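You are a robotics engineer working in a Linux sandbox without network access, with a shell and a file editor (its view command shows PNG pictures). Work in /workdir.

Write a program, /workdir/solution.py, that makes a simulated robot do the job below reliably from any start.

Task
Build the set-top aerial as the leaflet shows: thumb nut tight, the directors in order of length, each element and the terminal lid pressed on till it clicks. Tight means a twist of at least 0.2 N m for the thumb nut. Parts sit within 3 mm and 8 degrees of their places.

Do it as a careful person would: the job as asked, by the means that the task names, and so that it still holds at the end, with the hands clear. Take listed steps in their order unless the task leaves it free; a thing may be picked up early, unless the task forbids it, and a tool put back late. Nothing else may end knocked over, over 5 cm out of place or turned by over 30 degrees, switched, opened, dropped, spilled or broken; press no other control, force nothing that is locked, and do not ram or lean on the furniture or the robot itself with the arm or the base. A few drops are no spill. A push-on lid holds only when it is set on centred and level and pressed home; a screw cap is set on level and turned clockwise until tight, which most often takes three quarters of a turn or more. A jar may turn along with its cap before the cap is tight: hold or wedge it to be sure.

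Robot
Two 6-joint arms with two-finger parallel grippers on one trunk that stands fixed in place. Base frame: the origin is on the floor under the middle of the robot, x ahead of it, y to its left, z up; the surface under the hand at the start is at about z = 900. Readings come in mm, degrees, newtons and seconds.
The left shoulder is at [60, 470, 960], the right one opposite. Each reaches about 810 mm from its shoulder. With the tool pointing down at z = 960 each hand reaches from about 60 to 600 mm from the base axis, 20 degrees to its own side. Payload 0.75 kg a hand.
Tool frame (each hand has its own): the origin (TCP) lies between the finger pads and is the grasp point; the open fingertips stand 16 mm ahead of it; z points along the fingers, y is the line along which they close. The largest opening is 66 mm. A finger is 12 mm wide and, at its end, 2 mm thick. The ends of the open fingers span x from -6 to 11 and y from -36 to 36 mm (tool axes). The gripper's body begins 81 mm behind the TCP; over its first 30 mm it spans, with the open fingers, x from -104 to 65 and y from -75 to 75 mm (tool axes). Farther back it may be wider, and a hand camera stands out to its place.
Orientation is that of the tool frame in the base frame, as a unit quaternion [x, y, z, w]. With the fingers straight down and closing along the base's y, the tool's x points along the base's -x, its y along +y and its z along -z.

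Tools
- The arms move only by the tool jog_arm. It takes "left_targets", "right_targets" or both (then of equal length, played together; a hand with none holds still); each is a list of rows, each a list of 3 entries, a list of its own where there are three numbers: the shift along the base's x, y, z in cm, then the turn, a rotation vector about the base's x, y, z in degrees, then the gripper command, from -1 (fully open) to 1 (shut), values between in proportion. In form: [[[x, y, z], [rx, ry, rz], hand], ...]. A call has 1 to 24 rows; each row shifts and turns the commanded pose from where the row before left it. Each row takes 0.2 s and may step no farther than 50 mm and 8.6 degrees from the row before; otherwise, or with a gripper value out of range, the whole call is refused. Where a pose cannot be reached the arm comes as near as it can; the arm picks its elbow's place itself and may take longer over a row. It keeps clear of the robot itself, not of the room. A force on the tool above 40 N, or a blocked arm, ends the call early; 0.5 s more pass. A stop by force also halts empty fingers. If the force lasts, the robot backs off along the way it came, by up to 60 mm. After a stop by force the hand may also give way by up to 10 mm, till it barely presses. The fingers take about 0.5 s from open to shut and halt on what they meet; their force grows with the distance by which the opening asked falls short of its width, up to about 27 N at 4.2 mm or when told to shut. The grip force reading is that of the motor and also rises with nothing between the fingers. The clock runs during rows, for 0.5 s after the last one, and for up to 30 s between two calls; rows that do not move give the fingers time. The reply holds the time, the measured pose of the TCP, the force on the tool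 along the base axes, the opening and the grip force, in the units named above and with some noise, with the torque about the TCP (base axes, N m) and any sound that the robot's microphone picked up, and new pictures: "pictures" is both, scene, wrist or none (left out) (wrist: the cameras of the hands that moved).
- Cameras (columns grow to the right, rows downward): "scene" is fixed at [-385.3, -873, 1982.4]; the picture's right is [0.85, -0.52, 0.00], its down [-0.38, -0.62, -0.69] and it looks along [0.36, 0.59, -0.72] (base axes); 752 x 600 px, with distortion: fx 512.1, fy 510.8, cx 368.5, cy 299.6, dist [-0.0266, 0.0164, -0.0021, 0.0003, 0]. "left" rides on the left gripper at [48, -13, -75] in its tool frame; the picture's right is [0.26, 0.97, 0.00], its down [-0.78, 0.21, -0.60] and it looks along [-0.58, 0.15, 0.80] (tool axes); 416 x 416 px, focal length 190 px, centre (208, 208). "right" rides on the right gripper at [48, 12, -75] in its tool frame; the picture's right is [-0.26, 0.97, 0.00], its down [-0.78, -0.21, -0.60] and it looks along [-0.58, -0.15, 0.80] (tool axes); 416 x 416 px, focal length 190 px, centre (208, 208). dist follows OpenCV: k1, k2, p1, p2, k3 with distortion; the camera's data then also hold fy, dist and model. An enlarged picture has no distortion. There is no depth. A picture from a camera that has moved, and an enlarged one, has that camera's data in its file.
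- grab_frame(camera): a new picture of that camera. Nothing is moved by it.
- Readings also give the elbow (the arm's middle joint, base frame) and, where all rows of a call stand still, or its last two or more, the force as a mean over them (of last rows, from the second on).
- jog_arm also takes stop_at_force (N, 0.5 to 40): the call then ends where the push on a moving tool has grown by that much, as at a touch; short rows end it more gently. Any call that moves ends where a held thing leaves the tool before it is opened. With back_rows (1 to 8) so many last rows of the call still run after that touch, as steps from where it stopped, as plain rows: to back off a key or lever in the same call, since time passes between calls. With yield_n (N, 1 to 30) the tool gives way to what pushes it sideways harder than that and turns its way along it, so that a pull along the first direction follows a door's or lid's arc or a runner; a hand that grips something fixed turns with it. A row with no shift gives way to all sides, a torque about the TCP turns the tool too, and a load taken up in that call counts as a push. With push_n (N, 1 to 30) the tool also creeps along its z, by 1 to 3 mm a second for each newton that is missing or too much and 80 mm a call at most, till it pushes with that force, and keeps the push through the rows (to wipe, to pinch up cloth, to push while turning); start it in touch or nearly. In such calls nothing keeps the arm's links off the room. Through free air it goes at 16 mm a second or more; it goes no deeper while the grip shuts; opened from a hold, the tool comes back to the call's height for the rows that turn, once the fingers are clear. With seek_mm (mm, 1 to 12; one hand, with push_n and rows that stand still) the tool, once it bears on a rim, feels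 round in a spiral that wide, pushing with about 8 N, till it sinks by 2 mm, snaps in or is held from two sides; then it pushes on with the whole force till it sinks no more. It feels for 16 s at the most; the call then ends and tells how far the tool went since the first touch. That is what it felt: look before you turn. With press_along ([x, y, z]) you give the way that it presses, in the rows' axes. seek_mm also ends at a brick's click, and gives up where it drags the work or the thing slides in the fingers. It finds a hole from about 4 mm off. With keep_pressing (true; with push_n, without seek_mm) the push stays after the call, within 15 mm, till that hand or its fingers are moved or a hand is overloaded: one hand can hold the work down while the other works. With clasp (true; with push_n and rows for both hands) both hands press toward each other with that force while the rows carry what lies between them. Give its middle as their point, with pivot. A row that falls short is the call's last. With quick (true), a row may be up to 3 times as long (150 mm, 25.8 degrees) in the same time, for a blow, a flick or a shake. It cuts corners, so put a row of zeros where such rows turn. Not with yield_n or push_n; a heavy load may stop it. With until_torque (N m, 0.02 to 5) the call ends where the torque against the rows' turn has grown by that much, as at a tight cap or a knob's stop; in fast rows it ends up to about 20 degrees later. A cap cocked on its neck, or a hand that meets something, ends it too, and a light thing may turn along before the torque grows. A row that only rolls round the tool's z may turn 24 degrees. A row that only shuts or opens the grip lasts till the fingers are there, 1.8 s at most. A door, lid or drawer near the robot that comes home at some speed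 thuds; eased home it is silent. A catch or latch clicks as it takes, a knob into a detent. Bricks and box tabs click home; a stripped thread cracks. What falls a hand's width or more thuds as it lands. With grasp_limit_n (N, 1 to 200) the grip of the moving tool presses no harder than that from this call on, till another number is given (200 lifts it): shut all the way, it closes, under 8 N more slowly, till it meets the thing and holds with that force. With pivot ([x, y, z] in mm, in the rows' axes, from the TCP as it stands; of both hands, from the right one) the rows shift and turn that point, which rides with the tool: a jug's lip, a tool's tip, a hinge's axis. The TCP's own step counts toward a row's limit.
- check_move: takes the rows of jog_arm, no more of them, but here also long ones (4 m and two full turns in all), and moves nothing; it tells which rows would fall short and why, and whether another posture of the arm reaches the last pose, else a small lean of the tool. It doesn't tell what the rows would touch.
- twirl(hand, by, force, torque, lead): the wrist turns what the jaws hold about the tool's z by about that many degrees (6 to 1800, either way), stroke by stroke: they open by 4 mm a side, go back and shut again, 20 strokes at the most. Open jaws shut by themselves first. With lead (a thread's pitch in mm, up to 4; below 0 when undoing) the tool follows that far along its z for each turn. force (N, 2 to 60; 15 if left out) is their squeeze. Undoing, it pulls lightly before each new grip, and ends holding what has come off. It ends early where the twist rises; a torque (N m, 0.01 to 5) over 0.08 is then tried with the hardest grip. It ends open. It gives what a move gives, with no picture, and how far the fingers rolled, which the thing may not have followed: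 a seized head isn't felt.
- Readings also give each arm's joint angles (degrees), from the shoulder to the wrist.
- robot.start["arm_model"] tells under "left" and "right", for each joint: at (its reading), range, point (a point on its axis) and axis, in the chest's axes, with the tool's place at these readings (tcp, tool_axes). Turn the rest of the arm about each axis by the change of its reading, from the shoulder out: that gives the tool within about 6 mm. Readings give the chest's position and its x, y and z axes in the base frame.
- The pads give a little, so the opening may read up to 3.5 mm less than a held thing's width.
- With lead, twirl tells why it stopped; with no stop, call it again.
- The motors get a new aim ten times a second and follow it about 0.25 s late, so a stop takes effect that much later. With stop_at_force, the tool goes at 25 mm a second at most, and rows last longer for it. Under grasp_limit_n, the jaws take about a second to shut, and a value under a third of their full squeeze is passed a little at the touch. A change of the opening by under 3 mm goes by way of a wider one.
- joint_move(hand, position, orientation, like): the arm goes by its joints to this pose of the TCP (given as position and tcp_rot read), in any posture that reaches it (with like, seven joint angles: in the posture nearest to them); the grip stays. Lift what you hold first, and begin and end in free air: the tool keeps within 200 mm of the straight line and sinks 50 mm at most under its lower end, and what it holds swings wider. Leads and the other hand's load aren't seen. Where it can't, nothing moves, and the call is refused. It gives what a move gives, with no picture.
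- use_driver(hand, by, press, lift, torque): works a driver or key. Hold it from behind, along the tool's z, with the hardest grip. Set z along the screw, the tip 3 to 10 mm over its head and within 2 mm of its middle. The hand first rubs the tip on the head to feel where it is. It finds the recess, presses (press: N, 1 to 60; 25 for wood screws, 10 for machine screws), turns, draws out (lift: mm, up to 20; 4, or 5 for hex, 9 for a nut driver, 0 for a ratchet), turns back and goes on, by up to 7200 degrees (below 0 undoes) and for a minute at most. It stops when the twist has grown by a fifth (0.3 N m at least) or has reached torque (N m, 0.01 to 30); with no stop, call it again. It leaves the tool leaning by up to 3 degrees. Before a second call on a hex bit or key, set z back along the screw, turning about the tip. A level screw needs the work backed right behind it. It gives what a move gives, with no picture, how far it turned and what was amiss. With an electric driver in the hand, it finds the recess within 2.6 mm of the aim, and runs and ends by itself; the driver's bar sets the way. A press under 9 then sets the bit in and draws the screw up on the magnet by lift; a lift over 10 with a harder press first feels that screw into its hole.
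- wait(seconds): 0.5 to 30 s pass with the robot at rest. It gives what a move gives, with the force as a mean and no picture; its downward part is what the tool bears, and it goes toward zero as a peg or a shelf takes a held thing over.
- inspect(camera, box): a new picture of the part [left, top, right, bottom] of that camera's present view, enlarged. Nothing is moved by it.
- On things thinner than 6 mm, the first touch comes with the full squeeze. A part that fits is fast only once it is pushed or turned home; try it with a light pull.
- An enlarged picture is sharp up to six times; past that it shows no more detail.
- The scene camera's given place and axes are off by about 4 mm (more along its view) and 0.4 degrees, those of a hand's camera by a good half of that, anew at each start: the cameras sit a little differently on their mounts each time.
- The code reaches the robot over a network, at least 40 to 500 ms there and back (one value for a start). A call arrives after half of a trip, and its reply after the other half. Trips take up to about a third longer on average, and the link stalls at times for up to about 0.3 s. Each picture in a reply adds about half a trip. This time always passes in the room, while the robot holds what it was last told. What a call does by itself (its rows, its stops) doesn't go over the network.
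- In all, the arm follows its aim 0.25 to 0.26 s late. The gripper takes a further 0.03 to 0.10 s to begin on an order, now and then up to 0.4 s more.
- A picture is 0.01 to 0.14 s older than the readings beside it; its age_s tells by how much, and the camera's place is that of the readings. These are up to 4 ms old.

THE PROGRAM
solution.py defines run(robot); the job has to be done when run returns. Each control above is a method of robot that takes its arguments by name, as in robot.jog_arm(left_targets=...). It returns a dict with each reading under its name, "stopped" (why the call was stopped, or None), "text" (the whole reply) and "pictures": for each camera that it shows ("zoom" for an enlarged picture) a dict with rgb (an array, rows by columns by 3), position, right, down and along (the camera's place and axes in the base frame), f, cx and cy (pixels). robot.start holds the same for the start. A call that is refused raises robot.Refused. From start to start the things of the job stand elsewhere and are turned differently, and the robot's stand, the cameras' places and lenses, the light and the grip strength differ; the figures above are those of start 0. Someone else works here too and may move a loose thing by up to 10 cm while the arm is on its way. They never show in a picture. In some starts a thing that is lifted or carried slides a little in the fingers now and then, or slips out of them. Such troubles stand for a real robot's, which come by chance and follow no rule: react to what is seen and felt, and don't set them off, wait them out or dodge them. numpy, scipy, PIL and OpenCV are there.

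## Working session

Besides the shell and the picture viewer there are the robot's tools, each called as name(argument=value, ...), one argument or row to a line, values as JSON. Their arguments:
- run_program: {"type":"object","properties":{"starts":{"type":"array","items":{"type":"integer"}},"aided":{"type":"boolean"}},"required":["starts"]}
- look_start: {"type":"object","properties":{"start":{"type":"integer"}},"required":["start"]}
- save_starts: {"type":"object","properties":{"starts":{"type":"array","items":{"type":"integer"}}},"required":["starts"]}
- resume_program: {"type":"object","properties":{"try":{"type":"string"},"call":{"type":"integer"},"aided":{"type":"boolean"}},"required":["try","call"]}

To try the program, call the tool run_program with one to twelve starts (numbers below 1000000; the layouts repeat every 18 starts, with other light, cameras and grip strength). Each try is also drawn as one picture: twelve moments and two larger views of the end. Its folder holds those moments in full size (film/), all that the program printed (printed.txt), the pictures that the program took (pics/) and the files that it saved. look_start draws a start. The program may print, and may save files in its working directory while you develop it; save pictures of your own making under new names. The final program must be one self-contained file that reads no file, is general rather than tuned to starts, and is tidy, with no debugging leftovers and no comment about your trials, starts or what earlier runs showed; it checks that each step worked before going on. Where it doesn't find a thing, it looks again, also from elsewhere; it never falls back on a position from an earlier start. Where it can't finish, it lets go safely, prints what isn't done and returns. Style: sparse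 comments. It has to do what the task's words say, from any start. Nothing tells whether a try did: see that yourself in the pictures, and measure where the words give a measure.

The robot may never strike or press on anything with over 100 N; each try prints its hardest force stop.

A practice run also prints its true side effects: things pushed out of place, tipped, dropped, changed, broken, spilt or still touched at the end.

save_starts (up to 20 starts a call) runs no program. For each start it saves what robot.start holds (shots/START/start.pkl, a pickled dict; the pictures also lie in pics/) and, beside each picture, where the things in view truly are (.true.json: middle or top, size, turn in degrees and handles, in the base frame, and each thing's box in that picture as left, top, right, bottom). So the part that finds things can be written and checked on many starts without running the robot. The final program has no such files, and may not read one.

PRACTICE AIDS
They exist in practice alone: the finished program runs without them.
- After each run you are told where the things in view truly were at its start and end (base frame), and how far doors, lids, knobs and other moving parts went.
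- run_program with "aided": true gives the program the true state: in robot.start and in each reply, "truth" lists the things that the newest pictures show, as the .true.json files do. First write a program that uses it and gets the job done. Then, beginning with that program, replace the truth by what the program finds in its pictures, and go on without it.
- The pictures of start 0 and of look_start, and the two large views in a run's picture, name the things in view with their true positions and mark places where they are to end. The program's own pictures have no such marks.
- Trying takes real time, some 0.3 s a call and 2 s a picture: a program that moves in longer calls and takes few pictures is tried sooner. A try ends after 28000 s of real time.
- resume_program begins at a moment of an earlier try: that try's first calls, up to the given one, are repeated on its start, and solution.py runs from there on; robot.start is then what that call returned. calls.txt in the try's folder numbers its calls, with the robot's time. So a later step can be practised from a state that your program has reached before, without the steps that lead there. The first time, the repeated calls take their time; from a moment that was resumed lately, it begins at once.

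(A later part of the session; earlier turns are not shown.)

```bash
cd /workdir; wc -l src/*; cat src/a_*.py src/b_*.py src/c_*.py
```

```text
      0 src/__pycache__
    127 src/a_geom.py
    210 src/b_arm.py
    101 src/c_view.py
    101 src/d_shape.py
     65 src/e_parts.py
    159 src/f_fit.py
    149 src/g_calib.py
    279 src/h_find.py
    175 src/i_room.py
    119 src/j_grasp.py
    196 src/k_look.py
    220 src/l_handle.py
    144 src/m_site.py
    280 src/n_build.py
   2325 total
"""Builds the set-top aerial with two arms.

The arms calibrate themselves from their hand cameras, every part is located by fitting
its shape to pictures, and each fitting is watched and checked before the next one.
Units: mm, degrees, newtons.
"""
import collections
import contextlib
import functools
import itertools

import cv2
import numpy as np
from scipy import ndimage
from scipy.sparse.csgraph import dijkstra
from scipy.spatial import ConvexHull, cKDTree
from scipy.spatial.distance import cdist
from scipy.spatial.transform import Rotation

TABLE = 900.0
EX, EY, EZ = np.eye(3)
CHANCE = np.random.default_rng(0)
inv = np.linalg.inv


# ---------------------------------------------------------------- geometry

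def norm(v):
    return np.linalg.norm(v, axis=-1)


def unit(v):
    v = np.asarray(v, float)
    return v / np.maximum(norm(v), 1e-9)[..., None]


def rot(vector):
    return Rotation.from_rotvec(np.array(vector, float), degrees=True).as_matrix()


def rotvec(R):
    return Rotation.from_matrix(R[..., :3, :3]).as_rotvec(degrees=True)


def pose(p=(0, 0, 0), R=np.eye(3)):
    T = np.zeros(np.broadcast_shapes(np.shape(p)[:-1], R.shape[:-2]) + (4, 4))
    T[..., :3, :3], T[..., :3, 3], T[..., 3, 3] = R, p, 1
    return T


def spin(axis, angle):
    """Pose(s) turned about coordinate axis 0, 1 or 2."""
    c, s = np.cos(np.radians(angle)), np.sin(np.radians(angle))
    T = np.zeros(np.shape(angle) + (4, 4)) + np.eye(4)
    i, j = (axis + 1) % 3, (axis + 2) % 3
    T[..., i, i], T[..., i, j], T[..., j, i], T[..., j, j] = c, -s, s, c
    return T


def shift(x=0.0, y=0.0, z=0.0):
    return pose((x, y, z))


def apply(T, points):
    points = np.asarray(points, float)
    if points.ndim == 1:
        return T[..., :3, :3] @ points + T[..., :3, 3]
    return points @ np.swapaxes(T[..., :3, :3], -1, -2) + T[..., None, :3, 3]


def nudged(T, step):
    return pose(T[:3, 3] + step[..., :3], rot(step[..., 3:]) @ T[:3, :3])


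def offset(A, B):
    """Shift and turn, in the parent's axes, that lead from pose B to pose A."""
    turn = rotvec(A[..., :3, :3] @ np.swapaxes(B[..., :3, :3], -1, -2))
    return np.concatenate([A[..., :3, 3] - B[..., :3, 3], turn], -1)


def angle(a, b):
    return np.degrees(np.arccos(np.clip(np.sum(unit(a) * unit(b), -1), -1, 1)))


def heading(v):
    return np.degrees(np.arctan2(v[..., 1], v[..., 0]))


def swing(a, b):
    """The shortest rotation that takes direction a to direction b."""
    return rot(unit(np.cross(a, b)) * angle(a, b))


def levelled(T, height):
    return pose((*T[:2, 3], height), swing(T[:3, 2], EZ) @ T[:3, :3])


# ---------------------------------------------------------------- kinematics

UPPER_ARM, FOREARM, HAND_LENGTH = (60.0, 0.0, 300.0), 300.0, 199.8


def forward(q, base, side):
    """Poses of the elbow, the wrist and the tool."""
    q = np.asarray(q, float)
    elbow = base @ spin(2, -side * q[..., 0]) @ spin(1, q[..., 1]) @ pose(UPPER_ARM)
    wrist = elbow @ spin(1, q[..., 2]) @ shift(z=FOREARM) @ spin(2, -side * q[..., 3])
    tool = wrist @ spin(1, q[..., 4]) @ spin(2, -side * q[..., 5]) @ shift(z=HAND_LENGTH)
    return elbow, wrist, tool


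def inverse(T, base, side):
    """Joint angles for tool pose(s); NaN where the arm is too short."""
    T = inv(base) @ T
    w = T[..., :3, 3] - HAND_LENGTH * T[..., :3, 2]
    upper = norm(UPPER_ARM)
    kink = np.degrees(np.arctan2(UPPER_ARM[0], UPPER_ARM[2]))
    c = (np.sum(w * w, -1) - upper ** 2 - FOREARM ** 2) / (2 * upper * FOREARM)
    bend = np.arccos(np.where(np.abs(c) <= 1, c, np.nan))
    lean = np.degrees(np.arctan2(norm(w[..., :2]), w[..., 2])
                      - np.arctan2(FOREARM * np.sin(bend), upper + FOREARM * np.cos(bend)))
    yaw, bend = heading(w), np.degrees(bend)
    M = spin(1, -lean - bend) @ spin(2, -yaw) @ T
    roll = heading(M[..., :2, 2])
    pitch = np.degrees(np.arccos(np.clip(M[..., 2, 2], -1, 1)))
    twist = np.degrees(np.arctan2(M[..., 2, 1], -M[..., 2, 0]))
    return np.stack([-side * yaw, lean - kink, bend + kink, -side * roll, pitch, -side * twist], -1)


JOINT_LOW = np.array([-100, -70, 30, -120, 12, -168])
JOINT_HIGH = np.array([100, 66, 165, 120, 120, 168])
SOFTNESS = np.array([1.33, 0.216, 0.252, 5.7, 1.55, 5.5])  # degrees per N m
FULL_OPENING = 66.0
SLACK = 16.0  # how much wider than a part the fingers open


class Trouble(Exception):
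    """A step did not go as it should."""


class NoWay(Trouble):
    """The arms cannot do a step as things stand."""


class NoGrasp(NoWay):
    """No grasp leads from where a part lies to where it is wanted."""


def fingers_down(yaw=0.0, pitch=0.0, roll=0.0):
    return spin(2, yaw) @ spin(1, 180 + np.asarray(pitch)) @ spin(0, roll)


class Arm:
    """One arm. Poses are true ones: the readings corrected by the calibration."""

    def __init__(self, rig, name):
        self.rig, self.name, self.side = rig, name, 1 if name == "left" else -1
        start = rig.state
        model = start["arm_model"][name]
        chest = np.round(start["chest position"])
        self.shoulder = chest + model["point"][1]
        tool = pose(chest + model["tcp"], Rotation.from_matrix(np.transpose(model["tool_axes"])).as_matrix())
        picture = start["pictures"][name]
        self.given_mount = inv(tool) @ camera_pose(picture)
        self.f, self.centre = picture["f"], np.array([picture["cx"], picture["cy"]])
        self.errors = np.zeros(17)      # joint offsets, the camera's shift and turn, the shoulder's shift and tilt
        self.slack = np.zeros(6)        # where each joint lies in its friction band, -1 to 1
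        self.command = self.lead(self.q, self.slack)
        self.opening = FULL_OPENING
        self.held, self.held_width = None, 0.0
        self.table_tone = np.zeros(3, np.float32)

    @property
    def base(self):
        return pose(self.shoulder + self.errors[12:15]) @ spin(0, self.errors[15]) @ spin(1, self.errors[16])

    def fk(self, q):
        return forward(q, self.base, self.side)[2]

    def ik(self, T):
        return inverse(T, self.base, self.side)

    def reading(self, key):
        return np.array(self.rig.state[f"{self.name}_{key}"], float)

    @property
    def motors(self):
        read = pose(self.reading("position"), Rotation.from_quat(self.reading("tcp_rot")).as_matrix())
        return inverse(read, pose(self.shoulder), self.side)

    @property
    def q(self):
        return self.motors + self.errors[:6]

    @property
    def tool(self):
        return self.fk(self.q)

    @property
    def mount(self):
        return pose(self.errors[6:9], rot(self.errors[9:12])) @ self.given_mount

    @property
    def width(self):
        return float(self.reading("width"))

    def margin(self, T):
        """Degrees left to the nearest joint limit; negative out of reach."""
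        q = self.ik(T) - self.errors[:6]
        return np.nan_to_num(np.minimum(q - JOINT_LOW, JOINT_HIGH - q).min(-1), nan=-99)

    def lead(self, q, slack):
        """The command that holds the joints at these angles against their sag and friction."""
        reach = norm(forward(q, np.eye(4), self.side)[1][:2, 3]) / 1000
        sag, band = (0, 0.3 - 2.8 * reach, -0.52, 0, 0, 0), (0.15, 0.08 + 1.5 * reach, 0.38, 0.12, 0.17, 0.1)
        return forward(q - self.errors[:6] + sag + np.multiply(band, slack), pose(self.shoulder), self.side)[2]

    def give(self, force, point=None):
        """How far the joints yield when the tool exerts a force at a point."""
        local = np.zeros(3) if point is None else apply(inv(self.tool), point)
        levers = np.degrees(apply(self.fk(self.q + 0.01 * np.eye(6)), local) - apply(self.tool, local)) / 10
        return SOFTNESS * (levers @ force)

    def rows_to(self, command):
        step, self.command = offset(command, self.command), command
        n = int(max(norm(step[:3]) / 49, norm(step[3:]) / 8.5)) + 1
        return [[list(step[:3] / 10 / n), list(step[3:] / n), 1 - 2 * self.opening / FULL_OPENING]] * n

    def rows(self, path):
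        rows = []
        for before, q in zip([self.q, *path], path):
            self.slack = np.clip(self.slack + (q - before) / 0.04, -1, 1)
            rows += self.rows_to(self.lead(q, self.slack))
        return rows

    def push(self, force, point=None, steps=3):
        """Bear on what the tool touches with about this force; with none, go slack."""
        q, give, rows = self.q, self.give(np.array(force, float), point), []
        self.slack = np.clip(give / 0.3, -1, 1)
        for share in np.arange(1, steps + 1) / steps:
            rows += self.rows_to(self.lead(q + share * give, self.slack))
        return self.rig.play({self: rows}, free=False)

    def line(self, goal, step=40.0, turn=6.0):
        """Joint angles along the straight way to a pose, as far as the arm reaches."""
        way = offset(goal, self.tool)
        n = int(max(norm(way[:3]) / step, norm(way[3:]) / turn)) + 1
        path = self.ik(nudged(self.tool, way * np.arange(1, n + 1)[:, None] / n))
        reached = np.isfinite(path).all(1)
        return path[reached] if reached.any() else [self.q]

    def arc(self, start, goal, step=32.0, turn=5.6):
        """Joint angles from one set to another, with a soft beginning and end."""
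        probe = self.fk(np.linspace(start, goal, 13))
        way = offset(probe[1:], probe[:-1])
        share = np.linspace(0, 1, int(max(norm(way[:, :3]).sum() / step, norm(way[:, 3:]).sum() / turn)) + 4)[1:]
        return start + np.outer(share ** 2 * (3 - 2 * share), goal - start)

    def follow(self, path, **options):
        return self.rig.play({self: self.rows(path)}, **options)

    def settle(self, goal, tolerance=1.0, step=12.0):
        """Goes straight to a pose through free air, correcting till it is there."""
        for attempt in range(3):
            self.follow(self.line(goal, step))
            error = norm(offset(self.tool, goal)[:3] * (1, 1, 0.6))
            if error < tolerance:
                return
            if attempt and error > 4:
                raise Trouble(f"the {self.name} hand is held up")

    def roll(self, turn, **options):
        """Turns the tool clockwise about its own axis."""
        return self.rig.play({self: self.rows_to(self.command @ spin(2, turn))}, free=False, **options)

    def set_opening(self, opening):
        self.opening = min(opening, FULL_OPENING)
        self.rig.play({self: self.rows_to(self.command) * 2}, free=False)

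    def take(self, body, local):
        if body.holder:
            body.holder.held = None
        body.local, body.holder, self.held, self.held_width = local, self, body, self.width

    def forget_load(self):
        if self.held:
            self.held.local, self.held.holder, self.held = self.held.pose, None, None

    def let_go(self):
        self.forget_load()
        self.set_opening(self.width + SLACK)

    def back_off(self, distance=35.0):
        self.follow(self.line(self.tool @ shift(z=-distance), 10))


def camera_pose(picture):
    axes = np.stack([picture["right"], picture["down"], picture["along"]], 1)
    return pose(picture["position"], Rotation.from_matrix(axes).as_matrix())


class Rig:
    """The link to the robot, with its latest readings."""

    def __init__(self, robot):
        self.robot, self.state = robot, dict(robot.start)
        self.arms = [Arm(self, "left"), Arm(self, "right")]
        self.sounds = collections.Counter()

    def other(self, arm):
        return self.arms[1 - self.arms.index(arm)]

    def call(self, control, **arguments):
        try:
            reply = getattr(self.robot, control)(**arguments)
        except self.robot.Refused as refusal:
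            raise Trouble(f"a call was refused ({refusal})") from refusal
        self.state.update(reply)
        self.sounds.update(sound for sound in ("snap", "pop") if sound in str(reply.get("heard")))
        for arm in self.arms:
            if arm.held and arm.width < 0.45 * arm.held_width:
                name = arm.held.name
                arm.forget_load()
                raise Trouble(f"the {name} slipped out of the fingers")
        return reply

    def play(self, rows, free=True, **options):
        count = max(len(r) for r in rows.values())
        rows = {arm: r + [[[0, 0, 0], [0, 0, 0], r[-1][2]]] * (count - len(r)) for arm, r in rows.items()}
        for i in range(0, count, 24):
            reply = self.call("jog_arm", **{f"{a.name}_targets": r[i:i + 24] for a, r in rows.items()}, **options)
            if reply["stopped"]:
                break
        for arm in rows:
            if free or reply["stopped"]:
                arm.command = arm.lead(arm.q, arm.slack)
        return reply


# ---------------------------------------------------------------- pictures

PAD = np.array([(-1.6, 0, 16), (8.6, 0, 16), (-12.8, 3.05, -15), (14.2, 3.05, -15), (0, 6, -15)])
FINGER = np.array([(-1.6, 0, 16), (8.6, 0, 16), (-1.6, 2, 16), (8.6, 2, 16)] + [
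    (s * x, y, z) for s in (-1, 1) for x, y, z in [(21.5, 6.5, -50), (22, 26, -42), (22, 29, -55), (17, 8, -72), (17, 27, -72)]])
TONE_AXES = np.float32([(1 / 3, 1 / 3, 1 / 3), (1, 0, -1), (-0.5, 1, -0.5)])
PAINTS = {  # usual tone, and how far it varies
    "red": (-0.6, 0.55, -0.31, 0.75, 0.25, 0.12), "orange": (-0.45, 0.72, -0.04, 0.7, 0.33, 0.08),
    "yellow": (-0.4, 0.74, 0.27, 0.7, 0.33, 0.13), "green": (-0.6, -0.25, 0.36, 0.75, 0.22, 0.18),
    "blue": (-0.5, -0.87, -0.11, 0.7, 0.4, 0.09), "purple": (-0.5, -0.36, -0.4, 0.7, 0.18, 0.18),
    "white": (-0.05, -0.17, -0.03, 0.7, 0.07, 0.05), "metal": (0.05, -0.22, -0.04, 0.7, 0.1, 0.05),
    "grey": (-0.33, -0.24, -0.045, 0.5, 0.08, 0.05), "slate": (-0.95, -0.24, -0.05, 0.45, 0.1, 0.06),
    "black": (-1.25, -0.2, -0.04, 0.65, 0.14, 0.06), "brass": (-0.35, 0.72, 0.21, 0.8, 0.35, 0.12),
    "tube": (-0.15, -0.14, -0.03, 0.65, 0.16, 0.05), "wood": (-0.15, 0.18, -0.01, 0.6, 0.12, 0.06),
    "warm": (-0.3, 0.85, 0.1, 0.9, 0.45, 0.45), "cool": (-0.5, -0.85, 0, 0.9, 0.35, 0.45),
    "table": (-0.1, 0.02, 0, 0.6, 0.11, 0.05)}


def contrast(a, b):
    return np.sqrt((a - b) ** 2 @ np.float32([1, 4, 4]))


def likeness(tone, paint):
    return 1 / (1 + np.sum(((tone - paint[..., :3]) / paint[..., 3:]) ** 2, -1) ** 2)


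def both_fingers(corners, opening):
    return [(corners + (0, opening / 2, 0)) * (1, side, 1) for side in (-1, 1)]


class View:
    """A hand camera's picture. Its pose follows the arm's calibration."""

    def __init__(self, arm, picture):
        self.arm, self.rgb, self.f = arm, picture["rgb"], picture["f"]
        self.centre = np.array([picture["cx"], picture["cy"]])
        self.size = np.array(self.rgb.shape[1::-1])
        self.motors = {a: a.motors for a in arm.rig.arms}
        self.motors[arm] = inverse(camera_pose(picture) @ inv(arm.given_mount), pose(arm.shoulder), arm.side)
        self.widths = {a: a.width for a in arm.rig.arms}
        self.tones = {}
        self.update()
        self.mask_fingers(1.0 if arm.errors.any() else 4.0)

    def mask_fingers(self, margin):
        blocked = np.zeros(self.rgb.shape[:2], np.uint8)
        for corners in both_fingers(FINGER, self.widths[self.arm]):
            corners = (corners[:, None] + margin * np.r_[np.eye(3), -np.eye(3)]).reshape(-1, 3)
            self.paint(blocked, apply(self.tools[self.arm], corners))
        self.clear = blocked == 0

    def tone(self, uv, blur=0.5):
        """Logarithmic lightness, warmth and greenness, relative to the table's."""
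        level = int(max(np.log2(blur) + 1, 0))
        if level not in self.tones:
            tone = np.log(self.rgb.astype(np.float32) + 25) @ TONE_AXES.T
            self.tones[level] = cv2.GaussianBlur(tone, (0, 0), 0.5 * 2 ** level)
        return sample(self.tones[level], uv) - self.arm.table_tone

    def likeness(self, paint):
        self.tone(self.centre)
        scaling = np.c_[np.eye(3), -paint[:3] - self.arm.table_tone] / paint[3:, None]
        return 1 / (1 + cv2.transform(cv2.transform(self.tones[0], scaling) ** 2, np.ones((1, 3))) ** 2)

    def update(self):
        self.tools = {arm: arm.fk(motors + arm.errors[:6]) for arm, motors in self.motors.items()}
        self.pose = self.tools[self.arm] @ self.arm.mount
        self.eye = self.pose[:3, 3]

    def depth(self, points):
        return (points - self.eye) @ self.pose[:3, 2]

    def project(self, points):
        local = (points - self.eye) @ self.pose[:3, :3]
        return self.centre + self.f * local[..., :2] / np.maximum(local[..., 2:], 1.0)

    def local_rays(self, uv):
        xy = (uv - self.centre) / self.f
        return unit(np.concatenate([xy, np.ones_like(xy[..., :1])], -1))

    def rays(self, uv):
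        return self.local_rays(uv) @ self.pose[:3, :3].T

    def paint(self, mask, points, value=1):
        outline = cv2.convexHull(np.clip(self.project(points) - 0.5, -3e4, 3e4).astype(np.float32))
        cv2.fillConvexPoly(mask, np.round(outline * 4).astype(np.int32), value, shift=2)

    def sees(self, uv, border=2):
        inside = np.all((uv > border) & (uv < self.size - border), -1)
        cell = np.clip(uv, 0, self.size - 1).astype(int)
        return inside & self.clear[cell[..., 1], cell[..., 0]]


def sample(image, uv):
    """Bilinear reading of an image at continuous picture coordinates."""
    flat = (uv.reshape(-1, 2) - 0.5).astype(np.float32)
    grid = np.resize(flat, (len(flat) // 1024 + 1, 1024, 2))
    values = cv2.remap(image, grid, None, cv2.INTER_LINEAR, borderMode=cv2.BORDER_REPLICATE)
    return values.reshape((-1,) + image.shape[2:])[:len(flat)].reshape(uv.shape[:-1] + image.shape[2:])wc: src/__pycache__: Is a directory
```

```bash
cd /workdir; cat src/e_*.py src/f_*.py
```

```text
# ---------------------------------------------------------------- the parts

STUD_HOLE = -50.0
DIRECTORS = {"red": 188, "orange": 179, "yellow": 170, "green": 161, "blue": 152, "purple": 143, "white": 134}
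HOLES = dict(zip(["reflector", "dipole", *DIRECTORS], (-210, -148, -92, -8, 36, 80, 124, 168, 211)))
SEATS = {  # in the leaflet's order: what each part goes on, and where
    "mast": ("foot", shift(z=12)), "boom": ("mast", shift(-STUD_HOLE, 0, 94.7)), "nut": ("mast", shift(z=109.7)),
    **{name: ("boom", shift(HOLES[name], 0, 15)) for name in ("reflector", "dipole")}, "lid": ("dipole", shift(z=22)),
    **{name: ("boom", shift(HOLES[name], 0, 15)) for name in DIRECTORS}}


def layout(site):
    """Where every part ends if the foot stands at the site(s)."""
    poses = {"foot": site}
    for name, (host, seat) in SEATS.items():
        poses[name] = poses[host] @ seat
    return poses


def alike(name, where):
    """The poses in which a part looks and fits the same."""
    return where[..., None, :, :] @ spin(2, np.arange(0, 360, {"boom": 360, "nut": 30}.get(name, 180)))


def cheeks(paint, length=18, root=0.0, tip=-7.5):
    section = [(7.9, root), (11.9, root), (11.9, tip), (9.6, tip), (7.9, tip + 0.22 * (root - tip))]
    return [(paint, np.array([(x * length / 2, s * y, z) for x in (-1, 1) for y, z in section]), 0) for s in (-1, 1)]


def element(paint, height, solids, rods, rims=()):
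    saddle = [(paint, block(18, 23.8, (0, height)), 1), *cheeks(paint)]
    return Shape(saddle + solids, [(paint, (0, 0, -9), (0, 0, 1), 2.25), *rods], rims)


def part_shapes():
    plate = np.array([p + (i * 98.4, j * 30.4, 0) for i in (-1, 1) for j in (-1, 1) for p in ring(31, 16, 2, 11.8)
                      if min(p[0] * i, p[1] * j) > -0.1])
    bend = np.array([(11 * np.cos(t), 101.5 + 11 * np.sin(t), 8.2) for t in np.linspace(0, np.pi, 5)])
    loop = np.r_[bend, bend * (-1, -1, 1)]
    shapes = {
        "foot": Shape([("slate", plate, 0), ("black", block(37.9, 31.8, (11.8, 46)), 0)],
                      rims=[frame(25.5, 19.6, 46)], step=4),
        "mast": Shape([("tube", block(19.6, 13.6, (0, 89)), 0), ("black", block(39.7, 23.8, (88, 94.7)), 0),
                       *cheeks("black", 39.7, 94.7, 103)], [("metal", (0, 0, 94), (0, 0, 126), 3)]),
        "boom": Shape([("metal", block(449, 15, (0, 15)), 0), ("red", block((-231.7, -224.5), 15, (0, 15)), 0),
                       ("black", block((224.5, 231.7), 15, (0, 15)), 0)],
                      rims=[frame(9, 9, 15, STUD_HOLE)] + [frame(7.8, 7.8, 15, x) for x in HOLES.values()], step=4),
        "nut": Shape([("brass", ring(12.85, 12, 5.3, 15), 0), ("brass", ring(7.5, 12, 0, 6), 0)],
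                     rims=[ring(3.5, 12, 15)], step=2),
        "reflector": element("black", 14, [("black", block(11.8, 17.6, (2, 70)), 1)],
                             [("metal", (0, -130, z), (0, 130, z), 3) for z in (7.3, 35.5, 63)]),
        "dipole": element("white", 6, [("white", block(32, 42, (4.6, 22)), 0)],
                          [("metal", a, b, 2.5) for a, b in zip(loop, np.roll(loop, 1, 0))], [frame(27.5, 37.4, 22)]),
        "lid": Shape([("grey", block(33.8, 43.8, (0, 10)), 1.5), ("grey", block(27, 36.5, (-6, 1)), 0)]),
        "director board": Shape([("wood", block(250, 200, (0, 8)), 0), ("wood", block(244, 14, (8, 24)), 0)],
                                rims=[frame(6, 6, 24, 36 * i) for i in range(-3, 4)], step=4.5),
        "fittings board": Shape([("wood", block(200, 280, (0, 8)), 0), ("wood", block((0, 98), 14, (8, 24)), 0),
                                 ("wood", block((-83, -37), (55, 95), (8, 30)), 0)],
                                rims=[frame(21, 15, 30, -60) + 75 * EY], step=4.5),
    }
    for paint, length in DIRECTORS.items():
        shapes[paint] = element(paint, 14, [], [("metal", (0, -length / 2, 7), (0, length / 2, 7), 2.5)])
    return shapes


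# ---------------------------------------------------------------- fitting shapes to pictures

class Body:
    """A shape at a pose: in the room, or in the tool frame of the arm that holds it."""

    def __init__(self, name, shape, where=None, holder=None):
        self.name, self.shape, self.local, self.holder = name, shape, where, holder
        self.support, self.traces, self.score = 0.0, [], 0.0

    def adopt(self, guess):
        self.local, self.support, self.traces = guess.local, guess.support, guess.traces

    @property
    def pose(self):
        return self.holder.tool @ self.local if self.holder else self.local

    @property
    def middle(self):
        return apply(self.pose, (self.shape.low + self.shape.high) / 2)

    def carrier(self, view):
        return view.tools[self.holder] if self.holder else np.eye(4)

    def pose_in(self, view):
        return self.carrier(view) @ self.local

    def at(self, where):
        return Body(self.name, self.shape, where, self.holder)


@functools.cache
def hand_shape(opening):
    solids = [*both_fingers(FINGER, opening), block(56, 150, (-110, -81)), block(60, 60, (-230, -81)),
              block((-104, 0), 50, (-150, -90)), block((25, 65), 44, (-105, -72))]
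    return Shape([("black", corners, 0) for corners in solids], step=25)


def sharpest(views, point, count):
    showing = [v for v in views if v.depth(point) > 40 and v.sees(v.project(point), 8)]
    return sorted(showing, key=lambda v: norm(point - v.eye) / v.f)[:count]


def in_sight(view, points, bodies):
    """Indices of the points that lie in the picture with no body and no hand before them."""
    index = np.nonzero(view.sees(view.project(points)) & (view.depth(points) > 25))[0]
    other = view.arm.rig.other(view.arm)
    for body in [*bodies, Body("hand", hand_shape(round(view.widths[other])), np.eye(4), other)]:
        back, shape = inv(body.pose_in(view)), body.shape
        local, eye = apply(back, points[index]), apply(back, view.eye)
        cuts = (np.stack([shape.low, shape.high])[:, None] - local) / (eye - local + 1e-9)
        hidden = np.maximum(cuts.min(0).max(1), 0) < np.minimum(cuts.max(0).min(1), 1)
        if hidden.any():
            hidden[hidden] = shape.hides(local[hidden], eye)
            index = index[~hidden]
    return index


class Trace:
    """A body's edges in one view, each with the contrast peaks found across it."""

    STEPS = np.arange(-12, 13)

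    def __init__(self, body, view, bodies, reach, slide, most=260):
        self.body, self.view, self.slide, where = body, view, slide, body.pose_in(view)
        points, along, weight = body.shape.outline(apply(inv(where), view.eye))
        points += np.outer(0.4 * body.shape.edges[4] * (weight == ROD), where[2, :3])  # rods mirror the table below
        index = np.nonzero((weight > 0) & view.sees(view.project(apply(where, points))))[0]
        index = index[::len(index) // most + 1]
        self.index = index = index[in_sight(view, apply(where, points[index]), bodies)]
        self.points, self.weight = points[index], weight[index]
        world = apply(where, self.points)
        self.uv, self.scale = view.project(world), view.depth(world) / view.f
        if not len(index):
            return
        tangent = unit(view.project(world + along[index] @ where[:3, :3].T) - self.uv)
        self.normal, self.uv = tangent[:, ::-1] * (-1, 1), self.uv + slide / self.scale[:, None]
        pixel = np.median(self.scale)
        self.stride = stride = max(reach / pixel / 10, 0.5)
        across = self.uv[:, None] + self.normal[:, None] * self.STEPS[:, None] * stride
        rod, paint = self.weight == ROD, body.shape.edges[5][index, None]
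        flank = np.where(rod, 1.45 * body.shape.edges[4][index], 1.0) / self.scale
        flank = (np.hypot(flank, 1.2)[:, None] * self.normal)[:, None]
        before, after = view.tone(across[:, 1:-1] - flank, stride), view.tone(across[:, 1:-1] + flank, stride)
        strip = sum(view.tone(across + k * tangent[:, None] * max(stride, 1), stride) for k in (-0.6, 0.6)) / 2
        response = contrast(strip[:, 2:], strip[:, :-2]) / min(stride, 1)
        inside, outside = likeness(before, paint), likeness(after, paint)
        fitting = np.where(self.weight[:, None] == CONTOUR, 0.25 + 0.75 * inside - 0.2 * outside * (1 + inside),
                           0.3 + 0.7 * np.maximum(inside, outside))
        if rod.any():
            before, core, after = (view.tone(across[rod, 1:-1] + k * flank[rod], 1 / pixel) for k in (-1, 0, 1))
            response[rod] = np.maximum(contrast(core, (before + after) / 2) - 0.4 * contrast(before, after), 0)
            fitting[rod] = 0.15 + 0.85 * likeness(core, paint[rod])
        left, middle, right = response[:, :-2], response[:, 1:-1], response[:, 2:]
        peak = (middle > left) & (middle >= right)
        self.places = (self.STEPS[2:-2] + peak * 0.5 * (left - right) / (left + right - 2 * middle - 1e-9)) * stride
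        self.strength = peak * middle ** 2.2 / (middle ** 2 + 0.045 ** 2) * fitting[:, 1:-1]

    def votes(self, slides):
        """How much contrast the edges would lie on for each of these slides of the view."""
        profile = np.pad(ndimage.convolve1d(np.minimum(self.strength, 0.6), (0.25, 0.75, 1, 0.75, 0.25)), ((0, 0), (1, 1)))
        steps = np.clip(np.round(slides @ self.normal.T / (self.scale * self.stride)), -11, 11).astype(int)
        return profile[np.arange(len(profile)), steps + 11] @ self.weight

    def errors(self, tolerance):
        """Distances in mm to the likeliest peaks, their weights, and how they change with pose and slide."""
        view, carrier, where = self.view, self.body.carrier(self.view), self.body.pose_in(self.view)
        world = apply(where, self.points)
        uv = view.project(world)
        moved = np.sum((uv - self.uv + self.slide / self.scale[:, None]) * self.normal, 1)
        gaps = (self.places - moved[:, None]) * self.scale[:, None]
        width = np.hypot(tolerance, 0.6 * self.scale)
        merit = self.strength / (1 + (gaps / width[:, None]) ** 2) ** 2
        best = np.arange(len(gaps)), merit.argmax(1)
        inward = -np.sum(self.normal * (uv - view.centre), 1) / view.f
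        pull = np.c_[self.normal, inward] @ view.pose[:3, :3].T
        change = np.c_[pull @ carrier[:3, :3], np.radians(np.cross(world - where[:3, 3], pull)) @ carrier[:3, :3]]
        self.support = np.minimum(merit[best] / 0.6, 1)
        return gaps[best], self.weight * self.support / (2 * width) ** 2, np.c_[change, self.normal]


def support(traces, play=4.0):
    """The share of the edges that the pictures bear out; a view that had to slide far counts for little."""
    borne_out = sum(t.support @ t.weight / (1 + (norm(t.slide) / play) ** 4) for t in traces)
    return borne_out / (sum(t.weight.sum() for t in traces) + 5)


SEARCH = np.array([point for point in itertools.product(np.linspace(-1, 1, 21), repeat=2) if norm(point) < 1.01])


def fit(bodies, views, others=(), reaches=(6, 3, 1.5), leeway=(10, 10, 10, 10, 10, 10), search=False):
    """Moves the bodies onto the edges in the views. Each view may slide a little as a whole."""
    first, count, holder = [b.local for b in bodies], 6 * len(bodies), bodies[0].holder
    slides = np.zeros((len(views), 2))
    play = np.repeat([0.15 if view.arm is holder else 0.7 for view in views], 2)
    stiffness = np.r_[np.resize(np.array(leeway, float), count), play] ** -2
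    for stage, reach in enumerate(reaches):
        traces = {(i, j): Trace(body, view, [*bodies, *others], reach, slides[j])
                  for i, body in enumerate(bodies) for j, view in enumerate(views)}
        traces = {key: trace for key, trace in traces.items() if len(trace.points) > 5}
        searching = search and not stage
        for (_, j), trace in traces.items() if searching else ():
            slides[j] = reach * SEARCH[np.argmax((trace.votes(reach * SEARCH) + 0.1) * (1 - 0.15 * norm(SEARCH)))]
        for share in (0.25, 0.2, 0.15, 0.12) if searching else (0.6, 0.45, 0.3, 0.2):
            drift = np.r_[np.concatenate([offset(b.local, f) for b, f in zip(bodies, first)]), slides.ravel()]
            H, g = np.diag(stiffness), -stiffness * drift
            for (i, j), trace in traces.items():
                gap, weight, change = trace.errors(reach * share)
                k = np.r_[6 * i:6 * i + 6, count + 2 * j:count + 2 * j + 2]
                H[np.ix_(k, k)] += change.T @ (change * weight[:, None])
                g[k] += change.T @ (gap * weight)
            step = np.linalg.solve(H, g)
            slides += step[count:].reshape(-1, 2)
            for i, body in enumerate(bodies):
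                body.local = nudged(body.local, step[6 * i:6 * i + 6])
    for i, body in enumerate(bodies):
        body.traces = [trace for key, trace in traces.items() if key[0] == i]
        body.support = support(body.traces)
```

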